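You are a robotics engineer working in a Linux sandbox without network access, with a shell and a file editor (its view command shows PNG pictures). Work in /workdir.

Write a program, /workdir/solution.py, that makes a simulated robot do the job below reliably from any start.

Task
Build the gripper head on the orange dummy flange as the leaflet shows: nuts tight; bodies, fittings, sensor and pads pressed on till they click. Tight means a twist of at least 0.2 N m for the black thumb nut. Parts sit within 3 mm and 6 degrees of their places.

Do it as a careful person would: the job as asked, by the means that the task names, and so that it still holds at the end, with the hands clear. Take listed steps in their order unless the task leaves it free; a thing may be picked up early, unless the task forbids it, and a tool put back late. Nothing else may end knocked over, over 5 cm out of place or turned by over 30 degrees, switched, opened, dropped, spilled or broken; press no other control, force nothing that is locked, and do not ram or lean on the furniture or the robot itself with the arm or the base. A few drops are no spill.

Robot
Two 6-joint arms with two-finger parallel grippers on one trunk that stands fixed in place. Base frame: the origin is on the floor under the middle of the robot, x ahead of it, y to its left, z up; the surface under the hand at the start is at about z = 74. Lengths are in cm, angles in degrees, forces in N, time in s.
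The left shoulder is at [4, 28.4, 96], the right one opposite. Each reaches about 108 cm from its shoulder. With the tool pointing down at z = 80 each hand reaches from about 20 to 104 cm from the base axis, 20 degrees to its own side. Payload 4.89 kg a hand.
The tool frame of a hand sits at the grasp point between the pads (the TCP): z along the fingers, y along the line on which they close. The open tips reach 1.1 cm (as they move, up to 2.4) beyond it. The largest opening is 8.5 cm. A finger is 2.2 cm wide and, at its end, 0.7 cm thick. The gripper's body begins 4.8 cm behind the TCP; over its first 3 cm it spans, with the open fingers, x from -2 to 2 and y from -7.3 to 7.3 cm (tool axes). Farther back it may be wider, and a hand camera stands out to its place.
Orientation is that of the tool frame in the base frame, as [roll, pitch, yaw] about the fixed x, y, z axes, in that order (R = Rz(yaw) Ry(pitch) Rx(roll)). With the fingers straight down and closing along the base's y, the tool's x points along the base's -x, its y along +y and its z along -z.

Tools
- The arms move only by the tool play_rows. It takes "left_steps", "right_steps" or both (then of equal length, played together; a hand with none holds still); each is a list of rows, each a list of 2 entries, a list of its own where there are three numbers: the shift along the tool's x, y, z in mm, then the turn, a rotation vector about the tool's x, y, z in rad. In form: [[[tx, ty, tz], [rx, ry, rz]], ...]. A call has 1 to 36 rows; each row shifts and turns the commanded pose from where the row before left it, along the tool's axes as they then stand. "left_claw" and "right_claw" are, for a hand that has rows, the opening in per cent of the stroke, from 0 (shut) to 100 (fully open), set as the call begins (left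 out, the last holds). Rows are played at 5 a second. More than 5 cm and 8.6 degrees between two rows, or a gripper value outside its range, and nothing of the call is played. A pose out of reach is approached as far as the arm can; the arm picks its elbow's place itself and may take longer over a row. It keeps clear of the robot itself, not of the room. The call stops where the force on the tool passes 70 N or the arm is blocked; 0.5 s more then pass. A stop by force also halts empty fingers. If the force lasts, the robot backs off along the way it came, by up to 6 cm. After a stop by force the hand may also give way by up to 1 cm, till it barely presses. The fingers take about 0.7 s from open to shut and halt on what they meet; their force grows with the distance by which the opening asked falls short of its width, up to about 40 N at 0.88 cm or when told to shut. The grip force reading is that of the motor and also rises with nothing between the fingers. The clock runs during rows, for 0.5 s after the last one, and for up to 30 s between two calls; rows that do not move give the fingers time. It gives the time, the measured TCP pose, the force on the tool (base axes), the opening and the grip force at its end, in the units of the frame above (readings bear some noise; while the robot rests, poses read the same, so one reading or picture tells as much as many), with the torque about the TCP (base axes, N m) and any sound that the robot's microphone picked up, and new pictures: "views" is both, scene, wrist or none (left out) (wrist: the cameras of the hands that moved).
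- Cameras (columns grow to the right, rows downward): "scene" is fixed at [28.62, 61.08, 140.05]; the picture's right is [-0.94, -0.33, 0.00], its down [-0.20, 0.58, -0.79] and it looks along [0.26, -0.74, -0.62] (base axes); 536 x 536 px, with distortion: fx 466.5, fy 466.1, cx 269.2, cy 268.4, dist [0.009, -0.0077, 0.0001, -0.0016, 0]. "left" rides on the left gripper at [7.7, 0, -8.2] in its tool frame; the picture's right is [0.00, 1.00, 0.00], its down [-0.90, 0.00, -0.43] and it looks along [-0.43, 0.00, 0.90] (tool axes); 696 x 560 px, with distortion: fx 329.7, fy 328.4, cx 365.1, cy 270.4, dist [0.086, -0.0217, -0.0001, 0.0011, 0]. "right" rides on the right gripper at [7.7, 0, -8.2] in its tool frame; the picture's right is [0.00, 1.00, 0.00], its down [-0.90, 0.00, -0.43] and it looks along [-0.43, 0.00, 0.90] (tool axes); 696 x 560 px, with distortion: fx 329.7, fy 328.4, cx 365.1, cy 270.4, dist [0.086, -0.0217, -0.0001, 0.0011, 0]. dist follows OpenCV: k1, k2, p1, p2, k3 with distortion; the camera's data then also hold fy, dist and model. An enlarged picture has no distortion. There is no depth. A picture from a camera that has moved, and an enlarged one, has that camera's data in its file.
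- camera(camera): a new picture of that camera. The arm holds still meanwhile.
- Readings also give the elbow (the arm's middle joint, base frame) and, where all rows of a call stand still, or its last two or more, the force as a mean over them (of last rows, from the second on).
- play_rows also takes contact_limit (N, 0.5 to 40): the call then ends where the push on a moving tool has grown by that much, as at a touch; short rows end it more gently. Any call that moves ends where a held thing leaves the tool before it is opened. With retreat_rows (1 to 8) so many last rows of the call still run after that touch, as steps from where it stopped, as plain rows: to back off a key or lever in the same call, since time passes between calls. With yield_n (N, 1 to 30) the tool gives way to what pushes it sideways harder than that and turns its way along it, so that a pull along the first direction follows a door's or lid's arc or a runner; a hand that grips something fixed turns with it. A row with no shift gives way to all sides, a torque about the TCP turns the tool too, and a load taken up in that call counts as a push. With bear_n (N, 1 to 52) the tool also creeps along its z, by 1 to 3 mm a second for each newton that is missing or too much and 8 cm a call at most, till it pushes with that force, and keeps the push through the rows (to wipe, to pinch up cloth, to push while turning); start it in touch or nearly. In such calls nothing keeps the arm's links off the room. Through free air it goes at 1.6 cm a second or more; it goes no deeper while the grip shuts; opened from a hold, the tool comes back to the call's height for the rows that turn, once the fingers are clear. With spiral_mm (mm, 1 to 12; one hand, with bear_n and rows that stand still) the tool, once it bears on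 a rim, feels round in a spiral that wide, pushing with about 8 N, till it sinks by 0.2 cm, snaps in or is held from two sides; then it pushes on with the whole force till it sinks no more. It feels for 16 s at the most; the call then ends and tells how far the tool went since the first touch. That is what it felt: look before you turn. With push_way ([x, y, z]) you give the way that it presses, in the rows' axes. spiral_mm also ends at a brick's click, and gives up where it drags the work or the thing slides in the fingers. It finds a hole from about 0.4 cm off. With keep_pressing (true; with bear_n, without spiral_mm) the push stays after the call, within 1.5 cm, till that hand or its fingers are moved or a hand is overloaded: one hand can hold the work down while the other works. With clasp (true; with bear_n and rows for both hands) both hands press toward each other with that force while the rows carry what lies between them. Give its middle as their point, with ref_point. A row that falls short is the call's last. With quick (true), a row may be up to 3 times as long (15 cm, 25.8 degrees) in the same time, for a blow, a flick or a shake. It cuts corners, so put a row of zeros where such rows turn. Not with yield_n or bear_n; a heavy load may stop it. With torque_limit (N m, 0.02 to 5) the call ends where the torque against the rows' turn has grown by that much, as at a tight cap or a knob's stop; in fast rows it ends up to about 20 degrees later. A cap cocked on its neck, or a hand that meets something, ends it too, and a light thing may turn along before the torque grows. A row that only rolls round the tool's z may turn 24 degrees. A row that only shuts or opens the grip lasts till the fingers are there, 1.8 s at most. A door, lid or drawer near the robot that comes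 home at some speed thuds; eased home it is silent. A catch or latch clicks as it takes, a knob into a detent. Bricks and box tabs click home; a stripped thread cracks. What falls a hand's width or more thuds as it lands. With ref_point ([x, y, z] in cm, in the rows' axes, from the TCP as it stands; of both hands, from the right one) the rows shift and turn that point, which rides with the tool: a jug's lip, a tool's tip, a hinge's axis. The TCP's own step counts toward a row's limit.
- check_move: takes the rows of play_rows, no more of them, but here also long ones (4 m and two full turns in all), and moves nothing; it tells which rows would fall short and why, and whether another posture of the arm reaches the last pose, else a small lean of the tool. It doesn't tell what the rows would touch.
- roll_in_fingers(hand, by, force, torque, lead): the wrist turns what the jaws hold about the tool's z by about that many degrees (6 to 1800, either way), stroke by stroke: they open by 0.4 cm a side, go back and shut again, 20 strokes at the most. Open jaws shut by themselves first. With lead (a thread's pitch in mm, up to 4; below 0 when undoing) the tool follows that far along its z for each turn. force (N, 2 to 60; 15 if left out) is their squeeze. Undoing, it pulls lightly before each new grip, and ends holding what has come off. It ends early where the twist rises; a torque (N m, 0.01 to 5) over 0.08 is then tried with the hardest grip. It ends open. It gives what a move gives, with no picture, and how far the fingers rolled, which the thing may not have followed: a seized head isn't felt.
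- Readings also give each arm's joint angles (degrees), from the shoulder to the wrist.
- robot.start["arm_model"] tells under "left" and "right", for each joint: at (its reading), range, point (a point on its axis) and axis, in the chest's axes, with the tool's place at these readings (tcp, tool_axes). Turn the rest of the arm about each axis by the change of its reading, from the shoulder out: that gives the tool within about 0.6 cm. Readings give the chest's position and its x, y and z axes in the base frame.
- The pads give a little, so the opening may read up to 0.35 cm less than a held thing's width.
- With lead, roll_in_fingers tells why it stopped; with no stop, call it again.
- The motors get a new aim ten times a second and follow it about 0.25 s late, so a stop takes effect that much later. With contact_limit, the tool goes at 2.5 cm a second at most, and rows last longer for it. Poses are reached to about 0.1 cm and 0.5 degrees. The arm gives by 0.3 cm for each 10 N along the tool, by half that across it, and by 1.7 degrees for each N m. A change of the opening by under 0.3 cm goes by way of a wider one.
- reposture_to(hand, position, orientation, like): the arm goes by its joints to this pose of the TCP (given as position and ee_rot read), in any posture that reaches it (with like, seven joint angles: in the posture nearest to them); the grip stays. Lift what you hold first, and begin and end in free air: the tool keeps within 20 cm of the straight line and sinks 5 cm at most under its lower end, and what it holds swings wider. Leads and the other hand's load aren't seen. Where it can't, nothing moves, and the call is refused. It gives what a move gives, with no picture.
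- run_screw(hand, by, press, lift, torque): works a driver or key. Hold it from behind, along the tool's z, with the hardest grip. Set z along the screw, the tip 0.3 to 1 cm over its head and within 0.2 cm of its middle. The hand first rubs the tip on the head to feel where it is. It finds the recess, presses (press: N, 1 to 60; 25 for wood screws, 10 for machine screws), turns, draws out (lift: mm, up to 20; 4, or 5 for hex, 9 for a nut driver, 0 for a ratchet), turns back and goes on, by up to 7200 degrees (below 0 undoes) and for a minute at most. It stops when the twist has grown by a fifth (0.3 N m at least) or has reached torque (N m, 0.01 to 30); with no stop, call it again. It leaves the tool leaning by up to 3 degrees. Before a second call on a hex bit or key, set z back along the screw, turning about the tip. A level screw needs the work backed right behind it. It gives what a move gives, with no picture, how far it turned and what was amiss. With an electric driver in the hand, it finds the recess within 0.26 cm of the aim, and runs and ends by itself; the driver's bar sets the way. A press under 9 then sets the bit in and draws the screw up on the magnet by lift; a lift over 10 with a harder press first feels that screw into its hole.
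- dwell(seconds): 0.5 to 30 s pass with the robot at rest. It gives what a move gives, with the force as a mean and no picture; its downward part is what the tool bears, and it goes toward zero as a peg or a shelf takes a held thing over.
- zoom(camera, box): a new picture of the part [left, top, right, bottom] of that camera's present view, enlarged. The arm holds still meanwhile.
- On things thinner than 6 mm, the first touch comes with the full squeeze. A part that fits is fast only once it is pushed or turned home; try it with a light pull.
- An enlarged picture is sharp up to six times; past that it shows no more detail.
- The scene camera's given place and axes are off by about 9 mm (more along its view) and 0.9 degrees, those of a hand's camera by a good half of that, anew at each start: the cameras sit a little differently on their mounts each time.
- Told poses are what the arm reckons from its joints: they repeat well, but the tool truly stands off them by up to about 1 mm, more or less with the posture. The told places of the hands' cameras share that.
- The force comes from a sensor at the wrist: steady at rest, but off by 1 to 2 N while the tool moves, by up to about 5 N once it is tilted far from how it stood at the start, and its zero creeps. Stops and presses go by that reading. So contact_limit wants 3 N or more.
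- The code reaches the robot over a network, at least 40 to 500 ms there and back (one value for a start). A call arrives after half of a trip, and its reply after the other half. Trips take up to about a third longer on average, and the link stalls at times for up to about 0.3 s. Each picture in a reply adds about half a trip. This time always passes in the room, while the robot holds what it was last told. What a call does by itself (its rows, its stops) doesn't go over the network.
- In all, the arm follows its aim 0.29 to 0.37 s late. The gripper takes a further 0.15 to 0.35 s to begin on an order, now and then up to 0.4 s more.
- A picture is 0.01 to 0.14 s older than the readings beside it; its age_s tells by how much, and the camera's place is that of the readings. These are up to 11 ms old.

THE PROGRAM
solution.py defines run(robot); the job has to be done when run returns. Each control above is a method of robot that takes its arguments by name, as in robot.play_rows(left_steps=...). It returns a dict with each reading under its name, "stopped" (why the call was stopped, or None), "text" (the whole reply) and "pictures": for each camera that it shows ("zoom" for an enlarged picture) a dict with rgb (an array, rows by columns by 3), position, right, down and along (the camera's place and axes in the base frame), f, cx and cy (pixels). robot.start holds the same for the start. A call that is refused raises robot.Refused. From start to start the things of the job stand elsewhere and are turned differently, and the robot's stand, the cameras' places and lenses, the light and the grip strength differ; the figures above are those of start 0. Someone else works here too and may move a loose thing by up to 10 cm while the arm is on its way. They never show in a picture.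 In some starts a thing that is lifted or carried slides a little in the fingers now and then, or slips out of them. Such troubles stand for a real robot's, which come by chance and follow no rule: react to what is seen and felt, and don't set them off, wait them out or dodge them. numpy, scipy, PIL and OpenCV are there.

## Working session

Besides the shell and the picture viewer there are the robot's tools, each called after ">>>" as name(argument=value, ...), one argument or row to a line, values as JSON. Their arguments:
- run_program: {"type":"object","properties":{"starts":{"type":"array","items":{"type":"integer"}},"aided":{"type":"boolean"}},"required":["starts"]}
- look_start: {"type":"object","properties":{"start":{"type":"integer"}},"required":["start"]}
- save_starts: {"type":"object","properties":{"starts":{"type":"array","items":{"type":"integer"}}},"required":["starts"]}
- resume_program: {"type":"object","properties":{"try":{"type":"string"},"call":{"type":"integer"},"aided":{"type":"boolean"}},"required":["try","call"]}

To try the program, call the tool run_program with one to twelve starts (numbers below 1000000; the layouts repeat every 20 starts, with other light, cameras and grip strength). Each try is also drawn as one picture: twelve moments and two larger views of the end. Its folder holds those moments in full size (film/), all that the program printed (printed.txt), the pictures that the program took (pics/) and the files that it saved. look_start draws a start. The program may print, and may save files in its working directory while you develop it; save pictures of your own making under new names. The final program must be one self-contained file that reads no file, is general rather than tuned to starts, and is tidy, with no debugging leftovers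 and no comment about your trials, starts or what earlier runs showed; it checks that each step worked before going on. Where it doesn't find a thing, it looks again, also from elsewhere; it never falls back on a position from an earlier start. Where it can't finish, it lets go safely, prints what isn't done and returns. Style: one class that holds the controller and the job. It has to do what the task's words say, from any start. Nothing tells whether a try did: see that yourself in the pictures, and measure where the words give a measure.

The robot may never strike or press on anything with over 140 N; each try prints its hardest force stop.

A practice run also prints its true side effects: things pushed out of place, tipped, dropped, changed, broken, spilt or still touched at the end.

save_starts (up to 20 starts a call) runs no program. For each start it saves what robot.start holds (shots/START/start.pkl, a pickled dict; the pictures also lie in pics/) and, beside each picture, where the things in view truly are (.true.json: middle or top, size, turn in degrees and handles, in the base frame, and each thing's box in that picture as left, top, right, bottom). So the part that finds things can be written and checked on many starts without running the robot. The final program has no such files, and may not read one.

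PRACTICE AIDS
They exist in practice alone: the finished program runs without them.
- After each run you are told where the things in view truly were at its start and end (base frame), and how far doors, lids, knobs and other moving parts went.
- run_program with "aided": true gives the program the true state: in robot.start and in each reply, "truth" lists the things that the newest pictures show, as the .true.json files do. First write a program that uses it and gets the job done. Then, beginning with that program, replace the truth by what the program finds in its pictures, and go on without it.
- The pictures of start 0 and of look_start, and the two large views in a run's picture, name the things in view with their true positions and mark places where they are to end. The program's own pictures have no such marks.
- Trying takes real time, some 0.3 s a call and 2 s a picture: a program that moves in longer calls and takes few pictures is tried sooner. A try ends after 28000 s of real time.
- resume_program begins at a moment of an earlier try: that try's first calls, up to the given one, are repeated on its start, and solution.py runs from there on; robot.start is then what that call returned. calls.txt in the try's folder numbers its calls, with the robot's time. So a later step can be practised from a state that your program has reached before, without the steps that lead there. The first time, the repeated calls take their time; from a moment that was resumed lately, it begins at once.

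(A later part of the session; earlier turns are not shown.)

>>> run_program(
  starts=[42,43,49,50,51,52,54,55,56,57,58,59],
  aided=true,
)

```text
start 42: the program ran to its end; ended at 1009 s after 458 calls; force stops 0; side effects: none; picture: runs/015_start42/film.png
truly, at the start (base frame, cm): brown adapter plate middle [68.2, 10.2, 74.4], turned 169.0 degrees; gripper beam middle [27.1, -5.8, 75.3], turned -94.0 degrees; steel jaw middle [35.1, -21.5, 76.5], turned 171.0 degrees; steel jaw middle [55.2, -43.7, 76.5], turned 17.0 degrees; steel jaw middle [42.3, -50.7, 76.5], turned -87.0 degrees; steel jaw middle [54.7, -32.7, 76.5], turned 44.0 degrees; black thumb nut middle [40.5, -13.2, 74.9], turned 46.0 degrees; black gripper body middle [58.2, 12.1, 75.7], turned -132.0 degrees; blue air fitting middle [26.3, -30.7, 76.1], turned -147.0 degrees; orange finger pad middle [53.8, -50.4, 75.3], turned 47.0 degrees; orange finger pad middle [32.9, -25.8, 75.3], turned -83.0 degrees; black thumb nut middle [54.8, -7.2, 74.9], turned -127.0 degrees; black gripper body middle [35.3, 2.2, 75.7], turned -45.0 degrees; blue air fitting middle [33.2, -11.6, 76.1], turned -171.0 degrees; orange finger pad middle [29.6, -36.4, 75.3], turned 161.0 degrees; orange finger pad middle [38.0, -27.4, 75.3], turned -13.0 degrees
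truly, at the end (base frame, cm): brown adapter plate middle [47.0, -12.0, 79.2], turned -90.0 degrees; gripper beam middle [47.0, -11.9, 80.7], turned -90.0 degrees; steel jaw middle [45.4, -24.1, 84.9], turned 90.0 degrees; steel jaw middle [48.7, 0.3, 84.9], turned 91.0 degrees; steel jaw middle [45.5, 0.3, 84.9], turned 91.0 degrees; steel jaw middle [48.5, -24.2, 84.9], turned 90.0 degrees; black thumb nut middle [47.0, -9.2, 81.7], turned 38.0 degrees; black gripper body middle [47.1, 0.3, 82.5], turned -89.0 degrees; blue air fitting middle [47.1, -4.5, 81.9], turned -147.0 degrees; orange finger pad middle [48.7, 0.3, 86.5], turned 91.0 degrees; orange finger pad middle [45.4, -24.1, 86.5], turned -90.0 degrees; black thumb nut middle [47.0, -14.8, 81.7], turned -151.0 degrees; black gripper body middle [47.0, -24.1, 82.5], turned -91.0 degrees; blue air fitting middle [47.0, -19.3, 81.9], turned -135.0 degrees; orange finger pad middle [45.5, 0.3, 86.5], turned 91.0 degrees; orange finger pad middle [48.5, -24.2, 86.5], turned 90.0 degrees
200 body the fingers did not close on the part
230 body the part slipped out of the fingers
mounted 17 clicks 9 calls 458 cpu 127

start 43: the program ran to its end; ended at 964 s after 316 calls; force stops 0; side effects: none; picture: runs/015_start43/film.png
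truly, at the start (base frame, cm): brown adapter plate middle [88.5, 14.3, 74.4], turned -41.0 degrees; gripper beam middle [55.5, -11.6, 75.3], turned -82.0 degrees; steel jaw middle [46.9, -31.0, 76.5], turned -6.0 degrees; steel jaw middle [75.8, -20.7, 76.5], turned -57.0 degrees; steel jaw middle [74.0, -28.2, 76.5], turned 113.0 degrees; steel jaw middle [74.9, -36.1, 76.5], turned -75.0 degrees; black thumb nut middle [63.4, 10.6, 74.9], turned 140.0 degrees; black gripper body middle [49.8, 11.8, 75.7], turned -156.0 degrees; blue air fitting middle [45.8, -22.5, 76.1], turned -61.0 degrees; orange finger pad middle [51.5, -43.7, 75.3], turned 55.0 degrees; orange finger pad middle [74.0, -47.3, 75.3], turned 14.0 degrees; black thumb nut middle [69.3, 16.4, 74.9], turned 19.0 degrees; black gripper body middle [52.6, 32.8, 75.5], turned 38.0 degrees; blue air fitting middle [60.7, -52.8, 76.1], turned 67.0 degrees; orange finger pad middle [66.6, -33.8, 75.3], turned -48.0 degrees; orange finger pad middle [42.3, -32.8, 75.3], turned -48.0 degrees
truly, at the end (base frame, cm): brown adapter plate middle [67.1, -12.0, 79.2], turned 90.0 degrees; gripper beam middle [60.0, -11.8, 75.3], turned -86.0 degrees; steel jaw middle [46.9, -31.0, 76.5], turned -6.0 degrees; steel jaw middle [75.8, -20.7, 76.5], turned -57.0 degrees; steel jaw middle [74.0, -28.2, 76.5], turned 113.0 degrees; steel jaw middle [74.9, -36.1, 76.5], turned -75.0 degrees; black thumb nut middle [60.1, 11.9, 74.9], turned 136.0 degrees; black gripper body middle [49.8, 11.8, 75.7], turned -156.0 degrees; blue air fitting middle [45.8, -22.5, 76.1], turned -61.0 degrees; orange finger pad middle [51.5, -43.7, 75.3], turned 55.0 degrees; orange finger pad middle [74.0, -47.3, 75.3], turned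 14.0 degrees; black thumb nut middle [69.3, 16.4, 74.9], turned 19.0 degrees; black gripper body middle [52.6, 32.8, 75.5], turned 38.0 degrees; blue air fitting middle [60.7, -52.8, 76.1], turned 67.0 degrees; orange finger pad middle [50.1, -6.1, 75.3], turned -90.0 degrees; orange finger pad middle [42.3, -32.8, 75.3], turned -48.0 degrees
65 plate the part lies badly in the fingers
99 beam the part slipped out of the fingers
120 beam the part slipped out of the fingers
154 beam the part slipped out of the fingers
Stopped because the beam could not be put on: the part slipped out of the fingers.  Not mounted: beam, nut, nut, body, body, fitting, fitting, sensor, jaw, jaw, jaw, jaw, pad, pad, pad, pad.
mounted 1 clicks 0 calls 316 cpu 441

start 49: the program ran to its end; ended at 759 s after 326 calls; force stops 0; side effects: none; picture: runs/015_start49/film.png
truly, at the start (base frame, cm): brown adapter plate middle [54.3, 26.6, 74.6], turned 128.0 degrees; gripper beam middle [56.7, -9.9, 75.3], turned -56.0 degrees; steel jaw middle [91.8, -48.8, 76.3], turned -118.0 degrees; steel jaw middle [60.6, -35.3, 76.5], turned 49.0 degrees; steel jaw middle [51.2, -29.4, 76.5], turned -71.0 degrees; steel jaw middle [79.2, -14.4, 76.5], turned 51.0 degrees; black thumb nut middle [90.0, 9.2, 74.7], turned -34.0 degrees; black gripper body middle [61.8, 10.9, 75.7], turned -137.0 degrees; blue air fitting middle [56.8, -28.7, 76.1], turned 16.0 degrees; orange finger pad middle [48.5, -37.9, 75.3], turned 31.0 degrees; orange finger pad middle [71.8, -51.5, 75.3], turned 58.0 degrees; black thumb nut middle [72.9, 11.5, 74.9], turned 90.0 degrees; black gripper body middle [52.2, 16.4, 75.7], turned 137.0 degrees; blue air fitting middle [80.4, -28.9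, 76.1], turned -31.0 degrees; orange finger pad middle [64.0, -27.0, 75.3], turned 4.0 degrees; orange finger pad middle [70.7, -31.4, 75.3], turned -4.0 degrees
truly, at the end (base frame, cm): brown adapter plate middle [67.0, 20.0, 74.6], turned -135.0 degrees; gripper beam middle [56.7, -9.9, 75.3], turned -56.0 degrees; steel jaw middle [91.8, -48.8, 76.3], turned -118.0 degrees; steel jaw middle [60.6, -35.3, 76.5], turned 49.0 degrees; steel jaw middle [51.2, -29.4, 76.5], turned -71.0 degrees; steel jaw middle [79.2, -14.4, 76.5], turned 51.0 degrees; black thumb nut middle [90.0, 9.2, 74.7], turned -34.0 degrees; black gripper body middle [61.8, 10.9, 75.7], turned -137.0 degrees; blue air fitting middle [56.8, -28.7, 76.1], turned 16.0 degrees; orange finger pad middle [48.5, -37.9, 75.3], turned 31.0 degrees; orange finger pad middle [71.8, -51.5, 75.3], turned 58.0 degrees; black thumb nut middle [72.9, 11.5, 74.9], turned 90.0 degrees; black gripper body middle [52.2, 16.4, 75.7], turned 137.0 degrees; blue air fitting middle [80.4, -28.9, 76.1], turned -31.0 degrees; orange finger pad middle [64.0, -27.0, 75.3], turned 4.0 degrees; orange finger pad middle [70.7, -31.4, 75.3], turned -4.0 degrees
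50 plate the part slipped out of the fingers
Stopped because the plate could not be put on: the part slipped out of the fingers.  Not mounted: plate, beam, nut, nut, body, body, fitting, fitting, sensor, jaw, jaw, jaw, jaw, pad, pad, pad, pad.
mounted 0 clicks 0 calls 326 cpu 239

start 50: the program ran to its end; ended at 1137 s after 448 calls; force stops 0; side effects: none; picture: runs/015_start50/film.png
truly, at the start (base frame, cm): brown adapter plate middle [69.0, 9.3, 74.6], turned 91.0 degrees; gripper beam middle [54.1, -38.8, 75.3], turned -83.0 degrees; steel jaw middle [63.1, -39.9, 76.5], turned -139.0 degrees; steel jaw middle [84.8, -9.8, 76.5], turned 128.0 degrees; steel jaw middle [84.5, -27.5, 76.5], turned 29.0 degrees; steel jaw middle [67.8, -23.3, 76.5], turned 79.0 degrees; black thumb nut middle [85.1, -3.4, 74.9], turned -51.0 degrees; black gripper body middle [61.9, -2.8, 75.7], turned -163.0 degrees; blue air fitting middle [69.1, -49.0, 76.1], turned -168.0 degrees; orange finger pad middle [65.4, -12.4, 75.3], turned 124.0 degrees; orange finger pad middle [83.7, -45.4, 75.3], turned 108.0 degrees; black thumb nut middle [86.1, 7.0, 74.9], turned 55.0 degrees; black gripper body middle [57.0, 19.6, 75.7], turned 147.0 degrees; blue air fitting middle [64.8, -30.3, 76.1], turned -31.0 degrees; orange finger pad middle [55.0, -11.7, 75.3], turned 15.0 degrees; orange finger pad middle [62.6, -34.3, 75.3], turned -19.0 degrees
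truly, at the end (base frame, cm): brown adapter plate middle [77.0, -12.0, 79.2], turned 90.0 degrees; gripper beam middle [77.0, -11.9, 80.7], turned 90.0 degrees; steel jaw middle [75.4, -24.1, 84.9], turned -90.0 degrees; steel jaw middle [75.4, 0.3, 84.9], turned -89.0 degrees; steel jaw middle [78.6, 0.3, 84.9], turned 90.0 degrees; steel jaw middle [78.5, -24.2, 84.9], turned 90.0 degrees; black thumb nut middle [77.0, -14.8, 81.7], turned -86.0 degrees; black gripper body middle [77.0, 0.3, 82.5], turned -90.0 degrees; blue air fitting middle [77.0, -4.5, 81.9], turned -44.0 degrees; orange finger pad middle [75.4, -24.1, 86.5], turned 91.0 degrees; orange finger pad middle [75.4, 0.3, 86.5], turned 91.0 degrees; black thumb nut middle [77.0, -9.2, 81.7], turned 13.0 degrees; black gripper body middle [77.0, -24.1, 82.5], turned 90.0 degrees; blue air fitting middle [77.0, -19.3, 81.9], turned 30.0 degrees; orange finger pad middle [78.5, -24.2, 86.5], turned 90.0 degrees; orange finger pad middle [78.6, 0.3, 86.5], turned 90.0 degrees
245 sensor the part is not where it was
mounted 17 clicks 9 calls 448 cpu 186

start 51: the program ran to its end; ended at 1120 s after 501 calls; force stops 0; side effects: none; picture: runs/015_start51/film.png
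truly, at the start (base frame, cm): brown adapter plate middle [72.3, 22.5, 74.6], turned -151.0 degrees; gripper beam middle [72.0, -11.4, 75.3], turned -90.0 degrees; steel jaw middle [92.0, -14.9, 76.5], turned -146.0 degrees; steel jaw middle [67.1, -28.7, 76.5], turned 172.0 degrees; steel jaw middle [69.1, -46.5, 76.5], turned -87.0 degrees; steel jaw middle [95.5, -25.0, 76.5], turned 79.0 degrees; black thumb nut middle [66.2, -12.8, 74.9], turned -1.0 degrees; black gripper body middle [78.1, 6.4, 75.7], turned 10.0 degrees; blue air fitting middle [79.2, -22.1, 76.1], turned -9.0 degrees; orange finger pad middle [73.2, -33.4, 75.3], turned -144.0 degrees; orange finger pad middle [85.4, -46.0, 75.3], turned -90.0 degrees; black thumb nut middle [94.4, 17.6, 74.9], turned -4.0 degrees; black gripper body middle [86.9, 10.3, 75.7], turned -142.0 degrees; blue air fitting middle [94.5, -51.1, 76.1], turned 6.0 degrees; orange finger pad middle [76.5, -26.3, 75.3], turned -106.0 degrees; orange finger pad middle [94.8, -34.4, 75.3], turned 145.0 degrees
truly, at the end (base frame, cm): brown adapter plate middle [87.0, -12.1, 79.2], turned -90.0 degrees; gripper beam middle [87.0, -12.0, 80.7], turned -90.0 degrees; steel jaw middle [88.6, 0.3, 84.9], turned -90.0 degrees; steel jaw middle [88.7, -24.2, 84.9], turned -90.0 degrees; steel jaw middle [85.5, 0.2, 84.9], turned 90.0 degrees; steel jaw middle [85.4, -24.2, 84.9], turned -90.0 degrees; black thumb nut middle [87.0, -14.8, 81.7], turned -16.0 degrees; black gripper body middle [87.0, -24.2, 82.5], turned -90.0 degrees; blue air fitting middle [87.0, -19.4, 81.9], turned 44.0 degrees; orange finger pad middle [85.4, -24.2, 86.5], turned -90.0 degrees; orange finger pad middle [85.5, 0.2, 86.5], turned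 90.0 degrees; black thumb nut middle [87.0, -9.2, 81.7], turned -39.0 degrees; black gripper body middle [87.1, 0.2, 82.5], turned -90.0 degrees; blue air fitting middle [87.0, -4.6, 81.9], turned 121.0 degrees; orange finger pad middle [88.7, -24.2, 86.5], turned -90.0 degrees; orange finger pad middle [88.6, 0.3, 86.5], turned 90.0 degrees
mounted 17 clicks 9 calls 501 cpu 149

start 52: the program ran to its end; ended at 1047 s after 412 calls; force stops 0; side effects: none; picture: runs/015_start52/film.png
truly, at the start (base frame, cm): brown adapter plate middle [47.0, -19.8, 74.6], turned -57.0 degrees; gripper beam middle [32.6, -23.8, 75.3], turned -91.0 degrees; steel jaw middle [55.2, -42.0, 76.5], turned -128.0 degrees; steel jaw middle [43.0, -45.2, 76.5], turned -175.0 degrees; steel jaw middle [41.2, -49.9, 76.5], turned 77.0 degrees; steel jaw middle [38.6, -54.2, 76.5], turned -57.0 degrees; black thumb nut middle [53.2, 2.0, 74.9], turned 22.0 degrees; black gripper body middle [45.6, 3.4, 75.7], turned 86.0 degrees; blue air fitting middle [46.3, -60.6, 76.1], turned -154.0 degrees; orange finger pad middle [46.8, -32.0, 75.3], turned -10.0 degrees; orange finger pad middle [38.0, -19.2, 75.3], turned 149.0 degrees; black thumb nut middle [67.2, -1.7, 74.9], turned 2.0 degrees; black gripper body middle [40.2, -7.3, 75.7], turned -137.0 degrees; blue air fitting middle [64.8, -31.2, 76.1], turned -77.0 degrees; orange finger pad middle [44.9, -27.6, 75.3], turned -175.0 degrees; orange finger pad middle [47.9, -37.5, 75.3], turned 1.0 degrees
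truly, at the end (base frame, cm): brown adapter plate middle [57.0, -22.0, 79.2], turned -90.0 degrees; gripper beam middle [56.9, -21.9, 80.7], turned -90.0 degrees; steel jaw middle [58.5, -9.7, 84.9], turned -89.0 degrees; steel jaw middle [55.4, -34.1, 84.9], turned 90.0 degrees; steel jaw middle [55.4, -9.7, 84.9], turned 91.0 degrees; black thumb nut middle [57.0, -24.8, 81.7], turned -29.0 degrees; black gripper body middle [56.9, -34.1, 82.5], turned 90.0 degrees; blue air fitting middle [56.9, -14.5, 81.9], turned -55.0 degrees; orange finger pad middle [58.5, -9.7, 86.5], turned 91.0 degrees; orange finger pad middle [58.6, -34.1, 86.5], turned 90.0 degrees; black thumb nut middle [57.0, -19.2, 81.7], turned -20.0 degrees; black gripper body middle [56.9, -9.7, 82.5], turned -90.0 degrees; blue air fitting middle [56.9, -29.3, 81.9], turned -116.0 degrees; orange finger pad middle [55.4, -34.1, 86.5], turned -90.0 degrees; orange finger pad middle [55.4, -9.7, 86.5], turned 91.0 degrees; yellow sensor middle [56.9, -21.9, 83.1], turned 123.0 degrees
mounted 17 clicks 9 calls 412 cpu 133

start 54: the program did not end by itself; ended at 671 s after 261 calls; force stops 0; side effects: none; picture: runs/015_start54/film.png
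truly, at the start (base frame, cm): brown adapter plate middle [31.7, 18.1, 74.6], turned -177.0 degrees; gripper beam middle [32.9, -3.9, 75.3], turned -96.0 degrees; steel jaw middle [29.0, -33.0, 76.5], turned 156.0 degrees; steel jaw middle [32.5, -25.4, 76.5], turned -80.0 degrees; steel jaw middle [42.3, -22.9, 76.5], turned -110.0 degrees; steel jaw middle [31.4, -39.2, 76.5], turned -144.0 degrees; black gripper body middle [45.1, 23.6, 75.7], turned 62.0 degrees; blue air fitting middle [26.7, -28.5, 76.1], turned -92.0 degrees; orange finger pad middle [33.7, -30.8, 75.3], turned 146.0 degrees; orange finger pad middle [53.1, -20.0, 75.3], turned 92.0 degrees; black gripper body middle [43.7, 8.8, 75.7], turned -142.0 degrees; blue air fitting middle [27.1, -38.5, 76.1], turned 32.0 degrees; orange finger pad middle [54.0, -30.7, 75.3], turned -69.0 degrees; orange finger pad middle [43.4, -46.3, 75.3], turned 90.0 degrees; yellow sensor middle [41.0, -52.0, 77.3], turned -5.0 degrees; leaflet middle [67.8, -19.6, 87.3], turned -90.0 degrees
truly, at the end (base frame, cm): brown adapter plate middle [47.0, -12.1, 79.2], turned -90.0 degrees; gripper beam middle [47.1, -12.0, 80.7], turned -90.0 degrees; steel jaw middle [29.0, -33.0, 76.5], turned 156.0 degrees; steel jaw middle [32.5, -25.4, 76.5], turned -80.0 degrees; steel jaw middle [42.3, -22.9, 76.5], turned -110.0 degrees; steel jaw middle [31.4, -39.2, 76.5], turned -144.0 degrees; black thumb nut middle [47.0, -9.2, 81.7], turned 152.0 degrees; black gripper body middle [47.1, 0.2, 82.5], turned -90.0 degrees; blue air fitting middle [47.1, -19.4, 81.9], turned -103.0 degrees; orange finger pad middle [33.7, -30.8, 75.3], turned 146.0 degrees; orange finger pad middle [53.1, -20.0, 75.3], turned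 92.0 degrees; black thumb nut middle [47.0, -14.8, 81.7], turned 62.0 degrees; black gripper body middle [47.1, -24.2, 82.5], turned 90.0 degrees; blue air fitting middle [47.1, -4.6, 81.9], turned 152.0 degrees; orange finger pad middle [54.0, -30.7, 75.3], turned -69.0 degrees; orange finger pad middle [43.4, -46.3, 75.3], turned 90.0 degrees
46 plate the fingers met something
211 body the fingers met something

start 55: the program ran to its end; ended at 331 s after 136 calls; force stops 0; side effects: none; picture: runs/015_start55/film.png
truly, at the start (base frame, cm): brown adapter plate middle [51.6, 15.7, 74.6], turned -118.0 degrees; gripper beam middle [48.4, -11.7, 75.3], turned -89.0 degrees; steel jaw middle [54.3, -29.6, 76.5], turned 66.0 degrees; steel jaw middle [53.9, -11.8, 76.5], turned 53.0 degrees; steel jaw middle [45.6, -33.0, 76.5], turned 47.0 degrees; steel jaw middle [43.1, -25.4, 76.5], turned 93.0 degrees; black thumb nut middle [41.6, 3.8, 74.9], turned 144.0 degrees; black gripper body middle [55.1, -3.2, 75.7], turned 5.0 degrees; blue air fitting middle [50.5, -34.4, 76.1], turned -58.0 degrees; orange finger pad middle [72.4, -46.0, 75.3], turned -175.0 degrees; orange finger pad middle [50.6, -43.9, 75.3], turned 148.0 degrees; black thumb nut middle [35.9, 14.5, 74.8], turned -1.0 degrees; black gripper body middle [66.1, 13.5, 75.7], turned -161.0 degrees; blue air fitting middle [70.4, -39.1, 76.1], turned -150.0 degrees; orange finger pad middle [40.4, -47.0, 75.3], turned 144.0 degrees; orange finger pad middle [47.3, -48.5, 75.3], turned 139.0 degrees
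truly, at the end (base frame, cm): brown adapter plate middle [62.0, -12.0, 79.2], turned 90.0 degrees; gripper beam middle [49.0, -12.5, 76.5], turned -67.0 degrees; steel jaw middle [54.3, -29.6, 76.5], turned 66.0 degrees; steel jaw middle [50.5, -10.6, 74.8], turned 50.0 degrees; steel jaw middle [45.6, -33.0, 76.5], turned 47.0 degrees; steel jaw middle [43.1, -25.4, 76.5], turned 93.0 degrees; black thumb nut middle [41.6, 3.8, 74.9], turned 144.0 degrees; black gripper body middle [55.1, -3.2, 75.7], turned 5.0 degrees; blue air fitting middle [50.5, -34.4, 76.1], turned -58.0 degrees; orange finger pad middle [72.4, -46.0, 75.3], turned -175.0 degrees; orange finger pad middle [50.6, -43.9, 75.3], turned 148.0 degrees; black thumb nut middle [35.9, 14.5, 74.8], turned -1.0 degrees; black gripper body middle [66.1, 13.5, 75.7], turned -161.0 degrees; blue air fitting middle [70.4, -39.1, 76.1], turned -150.0 degrees; orange finger pad middle [40.4, -47.0, 75.3], turned 144.0 degrees; orange finger pad middle [47.3, -48.5, 75.3], turned 139.0 degrees
63 beam the part slipped out of the fingers
133 beam no such part is found
ABORT
mounted 1 clicks 0 calls 136 cpu 137

start 56: the program ran to its end; ended at 1030 s after 457 calls; force stops 0; side effects: none; picture: runs/015_start56/film.png
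truly, at the start (base frame, cm): brown adapter plate middle [77.5, 1.0, 74.6], turned 92.0 degrees; gripper beam middle [69.9, -15.9, 75.3], turned -95.0 degrees; steel jaw middle [77.9, -28.9, 76.5], turned 161.0 degrees; steel jaw middle [63.4, -28.6, 76.5], turned -159.0 degrees; steel jaw middle [94.5, -33.2, 76.5], turned 150.0 degrees; steel jaw middle [92.1, -52.2, 76.5], turned 32.0 degrees; black thumb nut middle [84.8, 19.6, 74.9], turned 44.0 degrees; black gripper body middle [64.3, 8.2, 75.7], turned 82.0 degrees; blue air fitting middle [87.4, -37.4, 76.1], turned -89.0 degrees; orange finger pad middle [75.4, -38.3, 75.3], turned -126.0 degrees; orange finger pad middle [68.0, -44.5, 75.3], turned 37.0 degrees; black thumb nut middle [89.9, 21.5, 74.9], turned 7.0 degrees; black gripper body middle [71.9, 12.5, 75.7], turned -177.0 degrees; blue air fitting middle [94.3, -21.8, 76.1], turned -43.0 degrees; orange finger pad middle [74.8, -49.7, 75.3], turned -165.0 degrees; orange finger pad middle [66.8, -40.0, 75.3], turned -100.0 degrees
truly, at the end (base frame, cm): brown adapter plate middle [87.1, -12.1, 79.2], turned 90.0 degrees; gripper beam middle [87.0, -12.0, 80.7], turned -90.0 degrees; steel jaw middle [88.7, -24.2, 84.9], turned -90.0 degrees; steel jaw middle [88.6, 0.2, 84.9], turned -89.0 degrees; steel jaw middle [85.4, -24.2, 84.9], turned 90.0 degrees; steel jaw middle [85.4, 0.2, 84.9], turned 91.0 degrees; black thumb nut middle [87.0, -14.8, 81.7], turned 10.0 degrees; black gripper body middle [87.1, -24.2, 82.5], turned 90.0 degrees; blue air fitting middle [87.0, -19.4, 81.9], turned -30.0 degrees; orange finger pad middle [88.7, -24.2, 86.5], turned -90.0 degrees; orange finger pad middle [88.6, 0.2, 86.5], turned 91.0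 degrees; black thumb nut middle [87.0, -9.2, 81.7], turned -73.0 degrees; black gripper body middle [87.0, 0.2, 82.5], turned -89.0 degrees; blue air fitting middle [87.0, -4.6, 81.9], turned -16.0 degrees; orange finger pad middle [85.4, 0.2, 86.5], turned -89.0 degrees; orange finger pad middle [85.4, -24.2, 86.5], turned -90.0 degrees
mounted 17 clicks 9 calls 457 cpu 107

start 57: the program did not end by itself; ended at 571 s after 250 calls; force stops 0; side effects: none; picture: runs/015_start57/film.png
truly, at the start (base frame, cm): brown adapter plate middle [57.7, 2.6, 74.6], turned -38.0 degrees; gripper beam middle [50.3, -20.9, 75.3], turned -94.0 degrees; steel jaw middle [74.1, -31.8, 76.5], turned -137.0 degrees; steel jaw middle [43.5, -55.2, 76.5], turned 110.0 degrees; steel jaw middle [50.5, -43.6, 76.5], turned 141.0 degrees; steel jaw middle [74.0, -51.3, 76.5], turned -107.0 degrees; black thumb nut middle [74.0, -6.0, 74.9], turned 82.0 degrees; black gripper body middle [70.1, 9.4, 75.7], turned -37.0 degrees; blue air fitting middle [55.8, -51.8, 76.1], turned -79.0 degrees; orange finger pad middle [43.6, -31.0, 75.3], turned -114.0 degrees; orange finger pad middle [44.7, -17.8, 75.3], turned -118.0 degrees; black thumb nut middle [46.6, 3.6, 74.9], turned 144.0 degrees; black gripper body middle [56.1, 14.0, 75.7], turned 136.0 degrees; blue air fitting middle [52.7, -56.1, 76.1], turned -75.0 degrees; orange finger pad middle [59.2, -16.1, 75.3], turned 99.0 degrees; orange finger pad middle [57.6, -39.3, 75.3], turned 103.0 degrees
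truly, at the end (base frame, cm): brown adapter plate middle [67.0, -22.0, 79.2], turned -90.0 degrees; gripper beam middle [67.0, -22.0, 80.7], turned -90.0 degrees; steel jaw middle [74.1, -31.8, 76.5], turned -137.0 degrees; steel jaw middle [50.5, -43.6, 76.5], turned 141.0 degrees; steel jaw middle [74.0, -51.3, 76.5], turned -107.0 degrees; black thumb nut middle [67.0, -24.8, 81.7], turned 50.0 degrees; black gripper body middle [67.0, -9.8, 82.5], turned -90.0 degrees; blue air fitting middle [67.0, -14.6, 81.9], turned 1.0 degrees; orange finger pad middle [43.6, -31.0, 75.3], turned -114.0 degrees; orange finger pad middle [44.7, -17.8, 75.3], turned -118.0 degrees; black thumb nut middle [67.0, -19.2, 81.7], turned 72.0 degrees; black gripper body middle [67.1, -34.2, 82.5], turned 90.0 degrees; orange finger pad middle [59.2, -16.1, 75.3], turned 99.0 degrees; orange finger pad middle [57.6, -39.3, 75.3], turned 103.0 degrees; yellow sensor middle [72.2, -63.3, 77.3], turned 105.0 degrees; leaflet middle [87.8, -32.4, 87.3], turned -90.0 degrees
133 nut the part slipped out of the fingers

start 58: the program ran to its end; ended at 581 s after 253 calls; force stops 0; side effects: none; picture: runs/015_start58/film.png
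truly, at the start (base frame, cm): brown adapter plate middle [78.4, 9.5, 74.6], turned -169.0 degrees; gripper beam middle [62.0, -18.4, 75.3], turned -89.0 degrees; steel jaw middle [55.0, -33.5, 76.5], turned -138.0 degrees; steel jaw middle [60.6, -45.6, 76.5], turned -134.0 degrees; steel jaw middle [70.0, -30.3, 76.5], turned -112.0 degrees; steel jaw middle [91.2, -53.5, 76.3], turned 28.0 degrees; black thumb nut middle [68.1, -5.6, 74.9], turned -29.0 degrees; black gripper body middle [69.5, -14.2, 75.7], turned -172.0 degrees; blue air fitting middle [64.2, -51.8, 76.1], turned 159.0 degrees; orange finger pad middle [86.7, -49.1, 75.3], turned 89.0 degrees; orange finger pad middle [65.5, -41.6, 75.3], turned 166.0 degrees; black thumb nut middle [83.3, -9.7, 74.9], turned 27.0 degrees; black gripper body middle [67.6, 23.4, 75.6], turned 10.0 degrees; blue air fitting middle [85.3, -43.4, 76.1], turned 6.0 degrees; orange finger pad middle [65.8, -45.5, 75.3], turned -58.0 degrees; orange finger pad middle [68.6, -54.5, 75.3], turned -44.0 degrees
truly, at the end (base frame, cm): brown adapter plate middle [59.8, 11.0, 74.6], turned 0.0 degrees; gripper beam middle [62.0, -18.4, 75.3], turned -89.0 degrees; steel jaw middle [55.0, -33.5, 76.5], turned -138.0 degrees; steel jaw middle [60.6, -45.6, 76.5], turned -134.0 degrees; steel jaw middle [70.0, -30.3, 76.5], turned -112.0 degrees; steel jaw middle [91.2, -53.5, 76.3], turned 28.0 degrees; black thumb nut middle [68.1, -5.6, 74.9], turned -29.0 degrees; black gripper body middle [69.5, -14.2, 75.7], turned -172.0 degrees; blue air fitting middle [64.2, -51.8, 76.1], turned 159.0 degrees; orange finger pad middle [86.7, -49.1, 75.3], turned 89.0 degrees; orange finger pad middle [65.5, -41.6, 75.3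], turned 166.0 degrees; black thumb nut middle [83.3, -9.7, 74.9], turned 27.0 degrees; black gripper body middle [67.6, 23.4, 75.6], turned 10.0 degrees; blue air fitting middle [85.3, -43.4, 76.1], turned 6.0 degrees; orange finger pad middle [65.8, -45.5, 75.3], turned -58.0 degrees; orange finger pad middle [68.6, -54.5, 75.3], turned -44.0 degrees
49 plate the fingers did not close on the part
63 plate the part slipped out of the fingers
192 plate the part slipped out of the fingers
225 plate the part slipped out of the fingers
Stopped because the plate could not be put on: the part slipped out of the fingers.  Not mounted: plate, beam, nut, nut, body, body, fitting, fitting, sensor, jaw, jaw, jaw, jaw, pad, pad, pad, pad.
mounted 0 clicks 0 calls 253 cpu 154

start 59: the program ran to its end; ended at 666 s after 302 calls; force stops 0; side effects: none; picture: runs/015_start59/film.png
truly, at the start (base frame, cm): brown adapter plate middle [45.1, 14.5, 74.6], turned 48.0 degrees; gripper beam middle [41.5, -11.7, 75.3], turned 68.0 degrees; steel jaw middle [68.8, -29.6, 76.5], turned -89.0 degrees; steel jaw middle [49.2, -51.9, 76.5], turned -29.0 degrees; steel jaw middle [41.7, -35.2, 76.5], turned 73.0 degrees; steel jaw middle [49.2, -33.9, 76.5], turned -168.0 degrees; black thumb nut middle [69.4, -11.6, 74.9], turned -14.0 degrees; black gripper body middle [64.9, 3.8, 75.7], turned -71.0 degrees; blue air fitting middle [41.8, -43.1, 76.1], turned -160.0 degrees; orange finger pad middle [51.9, -19.6, 75.3], turned 127.0 degrees; orange finger pad middle [51.8, -13.0, 75.3], turned 143.0 degrees; black thumb nut middle [52.6, -5.1, 74.9], turned -76.0 degrees; black gripper body middle [60.4, 15.5, 75.7], turned 158.0 degrees; blue air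 fitting middle [54.2, -33.8, 76.1], turned -136.0 degrees; orange finger pad middle [79.2, -48.5, 75.1], turned -18.0 degrees; orange finger pad middle [42.2, -50.1, 75.3], turned 154.0 degrees
truly, at the end (base frame, cm): brown adapter plate middle [54.9, 6.9, 74.6], turned -45.0 degrees; gripper beam middle [41.5, -11.7, 75.3], turned 68.0 degrees; steel jaw middle [68.8, -29.6, 76.5], turned -89.0 degrees; steel jaw middle [49.2, -51.9, 76.5], turned -29.0 degrees; steel jaw middle [41.7, -35.2, 76.5], turned 73.0 degrees; steel jaw middle [49.2, -33.9, 76.5], turned -168.0 degrees; black thumb nut middle [69.4, -11.6, 74.9], turned -14.0 degrees; black gripper body middle [64.9, 3.8, 75.7], turned -71.0 degrees; blue air fitting middle [41.8, -43.1, 76.1], turned -160.0 degrees; orange finger pad middle [51.9, -19.6, 75.3], turned 127.0 degrees; orange finger pad middle [51.8, -13.0, 75.3], turned 143.0 degrees; black thumb nut middle [52.6, -5.1, 74.9], turned -76.0 degrees; black gripper body middle [60.4, 15.5, 75.7], turned 158.0 degrees; blue air fitting middle [54.2, -33.8, 76.1], turned -136.0 degrees; orange finger pad middle [79.2, -48.5, 75.1], turned -18.0 degrees; orange finger pad middle [42.2, -50.1, 75.3], turned 154.0 degrees
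87 plate the part slipped out of the fingers
198 plate the part slipped out of the fingers
Stopped because the plate could not be put on: the part slipped out of the fingers.  Not mounted: plate, beam, nut, nut, body, body, fitting, fitting, sensor, jaw, jaw, jaw, jaw, pad, pad, pad, pad.
mounted 0 clicks 0 calls 302 cpu 160
```

```bash
cd /workdir; ls; ls runs | tail -15; wc -l src/*.py x_*.py
```

```text
all_find.sh
benches.pk
cal.pk
dev.py
dims.pk
dims.py
dims2.py
dims3.py
ed.py
held.pk
leaf.pk
lib0.py
mk.sh
mont.py
ortho0.py
pics
runs
shots
solution.py
src
src_014
start0
t0.py
t_a.py
t_cal.py
t_find.py
t_flange.py
t_flip.py
t_held.py
t_held2.py
t_held3.py
t_lying.py
t_mc.py
t_mc2.py
t_pecks.py
t_pecks2.py
t_plan.py
t_review.py
t_slide.py
t_why.py
tri.py
v
vn.py
x_exp.py
x_log.py
x_survey.py
014_start49
014_start50
014_start51
015_start42
015_start43
015_start49
015_start50
015_start51
015_start52
015_start54
015_start55
015_start56
015_start57
015_start58
015_start59
   197 src/10_geometry.py
   218 src/20_models.py
   345 src/30_vision.py
   193 src/40_finder.py
    37 src/42_held.py
   112 src/45_grips.py
   336 src/50_motion.py
   146 src/60_job.py
   358 src/70_mount.py
     9 x_exp.py
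    55 x_log.py
    20 x_survey.py
  2026 total
```

```bash
cd /workdir; cat src/45_grips.py src/60_job.py
```

```text
# ------------------------------------------------------------------------------------ grips and seats

ROUND = ("nut", "fitting", "sensor")
SLENDER = ("fitting", "sensor", "jaw")
CLICKING = ("body", "fitting", "sensor", "pad")
PUSH = 4.0

# For each kind: its widths across y and x where it is held, the heights at which it may be held (best first),
# and how far the finger tips go past that place.
HOLDS = {
    "plate": ((4.8,), (0.4,), 0.25),
    "beam": ((3.62,), (0.7,), 0.45),
    "nut": ((2.56,), (0.96,), 0.6),
    "body": ((5.38, 3.97), (1.7, 2.4), 1.1),
    "fitting": ((1.58,), (2.95,), 1.15),
    "sensor": ((1.3,), (4.2, 5.2, 3.2, 2.1), 1.6),
    "jaw": ((0.8, 1.6), (3.4, 4.0), 1.3),
    "pad": ((1.5, 2.3), (1.1, 1.8), 0.75),
}


def grips_of(kind):
    """The ways to hold a kind of part, as tool poses in its frame, with their widths and what speaks against each.

    A part that lies in a tight place may also be held end to end."""
    form, (widths, heights, depth) = FORMS[kind], HOLDS[kind]
    holds = [(shift(z=height) @ turn("z", 90 * quarter), width, 8 * rank + 3 * (kind == "jaw") * quarter)
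             for quarter, width in enumerate(widths) for rank, height in enumerate(heights)]
    if kind not in ("plate", "beam"):
        holds.append((shift(*form.middle) @ turn("x", 90), 2 * form.middle[2], 25))
    grips = []
    for frame, width, cost in holds:
        fingers = hand_balls(width + 0.16)
        for tilt, short, aside in itertools.product(range(-180, 180, 15), (0, 0.3, 0.6, 0.9, 1.15, 1.4),
                                                    (0, -0.55, 0.55, -0.85, 0.85)):
            if depth - short > 0.1:
                tool = frame @ TOOL_DOWN @ turn("y", tilt) @ shift(aside, 0, depth - short - tip_reach(width))
                balls = carried(tool[None], fingers)[0]
                if (outside(form, balls[:, :3]) > balls[:, 3]).all():
                    grips.append((tool, width, cost + 12 * short + 26 * aside ** 2))
    tools, widths, costs = (np.array(column) for column in zip(*grips))
    return Record(tools=tools, approaches=tools, widths=widths, costs=costs)


def some_of(grips, chosen):
    return Record(**{name: values[chosen] for name, values in vars(grips).items()})


def askew(grips):
    """The grips again, with the hand coming in askew; the part falls into line as the fingers close."""
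    angles = np.array([pair for pair in itertools.product((0, -1, 1), repeat=2) if any(pair)])
    more = some_of(grips, np.tile(np.arange(len(grips.costs)), len(angles)))
    angles = np.repeat(angles, len(grips.costs), axis=0)
    more.costs = more.costs + 15 + 10 * np.abs(angles).sum(axis=1)
    more.approaches = more.tools @ np.array([
        shift(z=tip_reach(width)) @ turn("x", a * min(12, 22 / width)) @ turn("z", 15 * b) @ shift(z=-tip_reach(width))
        for (a, b), width in zip(angles, more.widths)])
    return more


def alike(kind, pose):
    """The poses in which a part fills the same room as in this one."""
    if kind in ROUND and is_lying(pose):
        pose = pose @ turn("z", np.degrees(np.arctan2(pose[2, 1], pose[2, 0])))
    step = 15 if kind in ROUND and not is_lying(pose) else 180
    return np.array([pose @ turn("z", yaw) for yaw in range(0, 360, step)])


def leaflet_seats():
    """The parts' places in the bench frame, in the leaflet's order, with what each sits on and how deep."""
    def seat(kind, host, depth, x, y, z):
        return Record(kind=kind, form=FORMS[kind], host=host, depth=depth, place=shift(x, y, z) @ turn("z", 90))

    flange = Record(kind="flange", form=FLANGE, place=np.eye(4))
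    plate = seat("plate", flange, STUD_TOP - DISC_TOP, 0, 0, DISC_TOP)
    beam = seat("beam", flange, STUD_TOP - PLATE_TOP, 0, 0, PLATE_TOP)
    nuts = [seat("nut", flange, STUD_TOP - BEAM_TOP, 0, side * STUD, BEAM_TOP) for side in BOTH]
    bodies = [seat("body", beam, 0.91, 0, side * POST, BEAM_TOP) for side in BOTH]
    fittings = [seat("fitting", beam, 1.0, 0, side * PORT, BEAM_TOP - 1) for side in BOTH]
    sensor = seat("sensor", beam, 1.0, 0, 0, BEAM_TOP - 1)
    jaws = [seat("jaw", body, 1.41, *(body.place[:3, 3] + [side * SLOT, 0, 1.57])) for body in bodies for side in (1, -1)]
    pads = [seat("pad", jaw, 1.8, *(jaw.place[:3, 3] + 2.8 * UP)) for jaw in jaws]
    return [plate, beam, *nuts, *bodies, *fittings, sensor, *jaws, *pads]


def cheapest(plans):
    return min((plan for plan in plans if plan and np.isfinite(plan.cost)), key=lambda plan: plan.cost, default=None)


def nearest_alike(kind, pose, near):
    """Of the poses in which a part fills the same room, the one that is turned least from another."""
    yaw = heading(inverse(pose) @ near)
    return pose @ turn("z", yaw if kind in ROUND else 180 * round(yaw / 180))


def pushes(part):
    """Ways to push a part along with the finger tips: where they meet it, their direction, and where it ends."""
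    points = apply(part.pose, part.form.cloud) - middle_of(part)
    gyration = np.mean(points[:, :2] ** 2) * 1.5
    for yaw, aside in itertools.product(range(0, 360, 30), (0, -0.7, 0.7) if part.form.radius > 3 else (0,)):
        way, across = turn("z", yaw)[:3, :2].T
        met = points[np.abs(points @ across - aside * (points @ across).max()) < 0.5]
        point = middle_of(part) + way * (met @ way).min() + across * aside * (points @ across).max()
        moved = Record(kind=part.kind, form=part.form, pose=part.pose)
        for _ in range(20):
            middle = middle_of(moved)
            swing = np.cross(UP, apply(moved.pose @ inverse(part.pose), point) - middle)
            step = np.linalg.solve(np.eye(3) + np.outer(swing, swing) / gyration, way * PUSH / 20)
            moved.pose = twist([*(middle + step), 0, 0, swing @ step / gyration]) @ shift(*-middle) @ moved.pose
        yield Record(point=point, way=way, moved=moved)

    # ---- choosing a grip

    def rate(self, hand, poses, offsets, widths, things, slacks):
        """For each tool pose in a part's frame, the best of the part's poses: the tool pose, opening and cost."""
        tools = (poses[:, None] @ offsets).reshape(-1, 4, 4)
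        widths = np.tile(widths, len(poses))
        slopes = np.degrees(np.arccos(np.clip(-tools[:, 2, 2], -1, 1)))
        posture = postures(self.arms[hand], tools)
        costs, openings = np.full(len(tools), np.inf), np.zeros(len(tools))
        for width in set(widths):
            index = np.flatnonzero(posture.reached & (widths == width) & (slopes < 63) & (abs(tools[:, 2, 1]) < 0.3))
            index = index[self.room(hand, tools[index], width, things) > 0.08] if len(index) else index
            for rank, slack in enumerate(slacks):
                if len(index):
                    raised = (np.array([shift(z=z) for z in (0.6, 1.7, 3.2, 5, 8)])[:, None] @ tools[index]).reshape(-1, 4, 4)
                    room = self.room(hand, raised, width + 2 * slack, things).reshape(5, -1).min(axis=0)
                    room = np.minimum(room, clearance(carried(tools[index], hand_balls(width + 2 * slack)), things) + 0.1)
                    cost = 7 * rank + 40 * np.maximum(0.65 - room, 0) + 120 * np.maximum(0.3 - room, 0)
                    cost[room < 0.12] = np.inf
                    better = index[cost < costs[index]]
                    costs[index], openings[better] = np.minimum(costs[index], cost), width + 2 * slack
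                    index = index[cost > 7 * (rank + 1)]
        costs += 0.4 * slopes + 6 * (posture.spin / 150) ** 2 + 0.5 * np.maximum(np.abs(posture.bend - 87) - 55, 0)
        costs += 60 * np.repeat(poses[:, 2, 3] - poses[0, 2, 3], len(offsets))
        for failed in self.failed_grips:
            costs += 40 * (np.abs(tools - failed) * [3, 3, 3, 1] < 1).all(axis=(1, 2))
        best = costs.reshape(len(poses), -1).argmin(axis=0) * len(offsets) + np.arange(len(offsets))
        return Record(tools=tools[best], openings=openings[best], costs=costs[best])

    def rate_taking(self, hand, grips, part, things):
        slacks = (0.9, 0.5, 0.25) if np.allclose(grips.tools, grips.approaches) else (1.1, 0.7)
        return self.rate(hand, alike(part.kind, part.pose), grips.approaches, grips.widths, things, slacks)

    def taking_cost(self, part, things):
        """How much speaks against the best way to take a part up from among the things."""
        grips = some_of(self.grips[part.kind], self.grips[part.kind].costs < 20)
        return min((grips.costs + self.rate_taking(hand, grips, part, things).costs).min() for hand in self.flanges)

    def plan_with(self, hand, grips, part, goal):
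        things = self.things(part)
        take = self.rate_taking(hand, grips, part, things)
        usable = np.flatnonzero(np.isfinite(take.costs))
        if not len(usable):
            return None
        grips, take = some_of(grips, usable), some_of(take, usable)
        drops = (0,) if goal.host or part.kind in SLENDER and not is_lying(goal.pose) else (0, 0.25, 0.6, 1.1)
        poses = np.concatenate([shift(z=drop) @ alike(part.kind, goal.pose) for drop in drops])
        put = self.rate(hand, poses, grips.tools, grips.widths, things, (0.4, 0.2))
        costs = grips.costs + take.costs + 1.5 * put.costs + 4 * (hand != self.hand)
        k = costs.argmin()
        return Record(part=part, goal=goal, hand=hand, cost=costs[k], width=grips.widths[k], grip=inverse(grips.tools[k]),
                      approach=grips.approaches[k], take=take.tools[k], opening=take.openings[k],
                      put=put.tools[k], release=put.openings[k])

    def plan(self, part, goal):
        """The best way to take a part up so that it can be put down in the goal's pose, or None."""
        def best_with(grips):
            return cheapest(self.plan_with(hand, grips, part, goal) for hand in self.flanges)

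        grips = self.grips[part.kind]
        best = best_with(some_of(grips, grips.costs < 11))
        if not best or best.cost > 25:
            best = best_with(grips)
        if (not best or best.cost > 60) and self.taking_cost(part, self.things(part)) > 60:
            best = cheapest([best, best_with(askew(some_of(grips, grips.costs < 22)))])
        return best

    def free_places(self, part):
        """Ways in which a part could rest on the mat with room round it, the handiest place first."""
        grid = ground_grid(self.bench, (-21, 8, -32, 33), 2, 0).reshape(-1, 3)
        things = self.things(part)
        room = clearance(np.c_[grid + 0.5 * UP, np.zeros(len(grid))][:, None], things, 7)
        costs = 0.1 * np.linalg.norm(grid[:, :2] - [56, self.bench[1, 3] / 2], axis=1) - room
        while np.isfinite(costs.min()):
            place = grid[costs.argmin()]
            costs[np.linalg.norm(grid - place, axis=1) < 7] = np.inf
            for rotation, period in RESTS[part.kind]:
                for yaw in range(0, period if period > 90 else 1, 45):
                    pose = resting(part.form, turn("z", yaw + heading(self.bench)) @ rotation, place)
                    goal = Record(kind=part.kind, form=part.form, pose=pose, depth=0.0, host=None)
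                    if clearance(points_of(goal), things) > 1:
                        yield goal

    def detour(self, part):
        """The best way to bring a part to a place on the mat from which it is easier to put on."""
        seat = next(seat for seat in self.open_seats() if seat.kind == part.kind)
        plans = []
        for place in itertools.islice(self.free_places(part), 36):
            plan = self.plan(part, place)
            if plan:
                onward = self.plan(place, seat)
                plan.cost += onward.cost if onward else 300 + lean(place.pose)
                plans.append(plan)
                if cheapest(plans).cost < 60 + 10 * len(plans):
                    break
        return cheapest(plans)

    def gets_hemmed_in(self, part):
        """Whether a part would be hard to take once the parts before it are mounted, and is easier to take now."""
        last = max(k for k, seat in enumerate(self.seats) if seat.kind == part.kind)
        coming = self.seats[len(self.mounted):last]
        if not any(np.linalg.norm((middle_of(part) - middle_of(seat))[:2]) < 9 for seat in coming):
            return False
        later = self.taking_cost(part, self.things(part) + coming)
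        return later > 40 and later > self.taking_cost(part, self.things(part)) + 15

    def choose(self, seat):
        """What to do next for a seat: take a part straight there, or first to a better place, or clear its way."""
        parts = [part for part in self.loose if part.kind == seat.kind]
        parts = [part for part in parts if middle_of(part)[2] > MAT_LEVEL + DISC_TOP] or parts
        others = [part for part in self.loose if part.kind != seat.kind]
        plan = None
        for other in others:
            if not plan and self.gets_hemmed_in(other):
                plan = self.detour(other)
        plan = plan or cheapest(self.plan(part, seat) for part in parts) or cheapest(self.detour(part) for part in parts)
        nearness = [(clearance(points_of(other), parts, 9), other) for other in others]
        for apart, other in sorted(nearness, key=lambda entry: entry[0]):
            if not plan and apart < 6:
                plan = self.detour(other)
        return plan

    def plan_push(self, part, push):
        """The best way to hold the shut fingers for a push, or None.  The cost tells where it gets the part."""
        things, plans = self.things(part), []
        below = apply(inverse(self.bench), [middle_of(push.moved)]) * [1, 1, 0] - 4 * UP
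        if clearance(points_of(push.moved) + [0, 0, 0.1, 0], things + self.on_bench(TABLE_TOP)) < -0.05 \
                or outside(TABLE_TOP, below)[0] > -3:
            return None
        tilts = [(0, 0)] + [slope * turn("z", yaw)[:2, 0] for slope in (15, 28, 40) for yaw in range(0, 360, 20)]
        turns = np.array([tool_pose([0, 0, 0], yaw, tilt) @ shift(z=-tip_reach(0)) for yaw in range(-90, 270, 45) for tilt in tilts])
        lowest = carried(turns, hand_balls(0))[:, :, 2].min(axis=1)
        turns[:, 2, 3] += points_of(part)[:, 2].min() + 0.2 - lowest
        for hand, back in itertools.product(self.flanges, (1.8, 2.8)):
            stops = [shift(*(push.point + along * push.way)[:2]) for along in (-back, PUSH / 2 - 1, PUSH - 1)]
            tools = turns[postures(self.arms[hand], stops[0] @ turns).reached]
            for stop, obstacles in zip([LIFT @ stops[0]] + stops, [things, things + [part], things, things]):
                tools = tools[self.room(hand, stop @ tools, 0, obstacles) > 0.15] if len(tools) else tools
            plans += [Record(part=part, hand=hand, start=stops[0] @ tool, end=stops[-1] @ tool, cost=0.4 * (180 - lean(tool)) - back)
                      for tool in tools]
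        plan = cheapest(plans)
        if plan:
            away = np.linalg.norm(middle_of(push.moved) - apply(self.bench, [-12, 0, 0]))
            plan.cost += min(self.taking_cost(push.moved, things), 150) + 5 * away
        return plan
```

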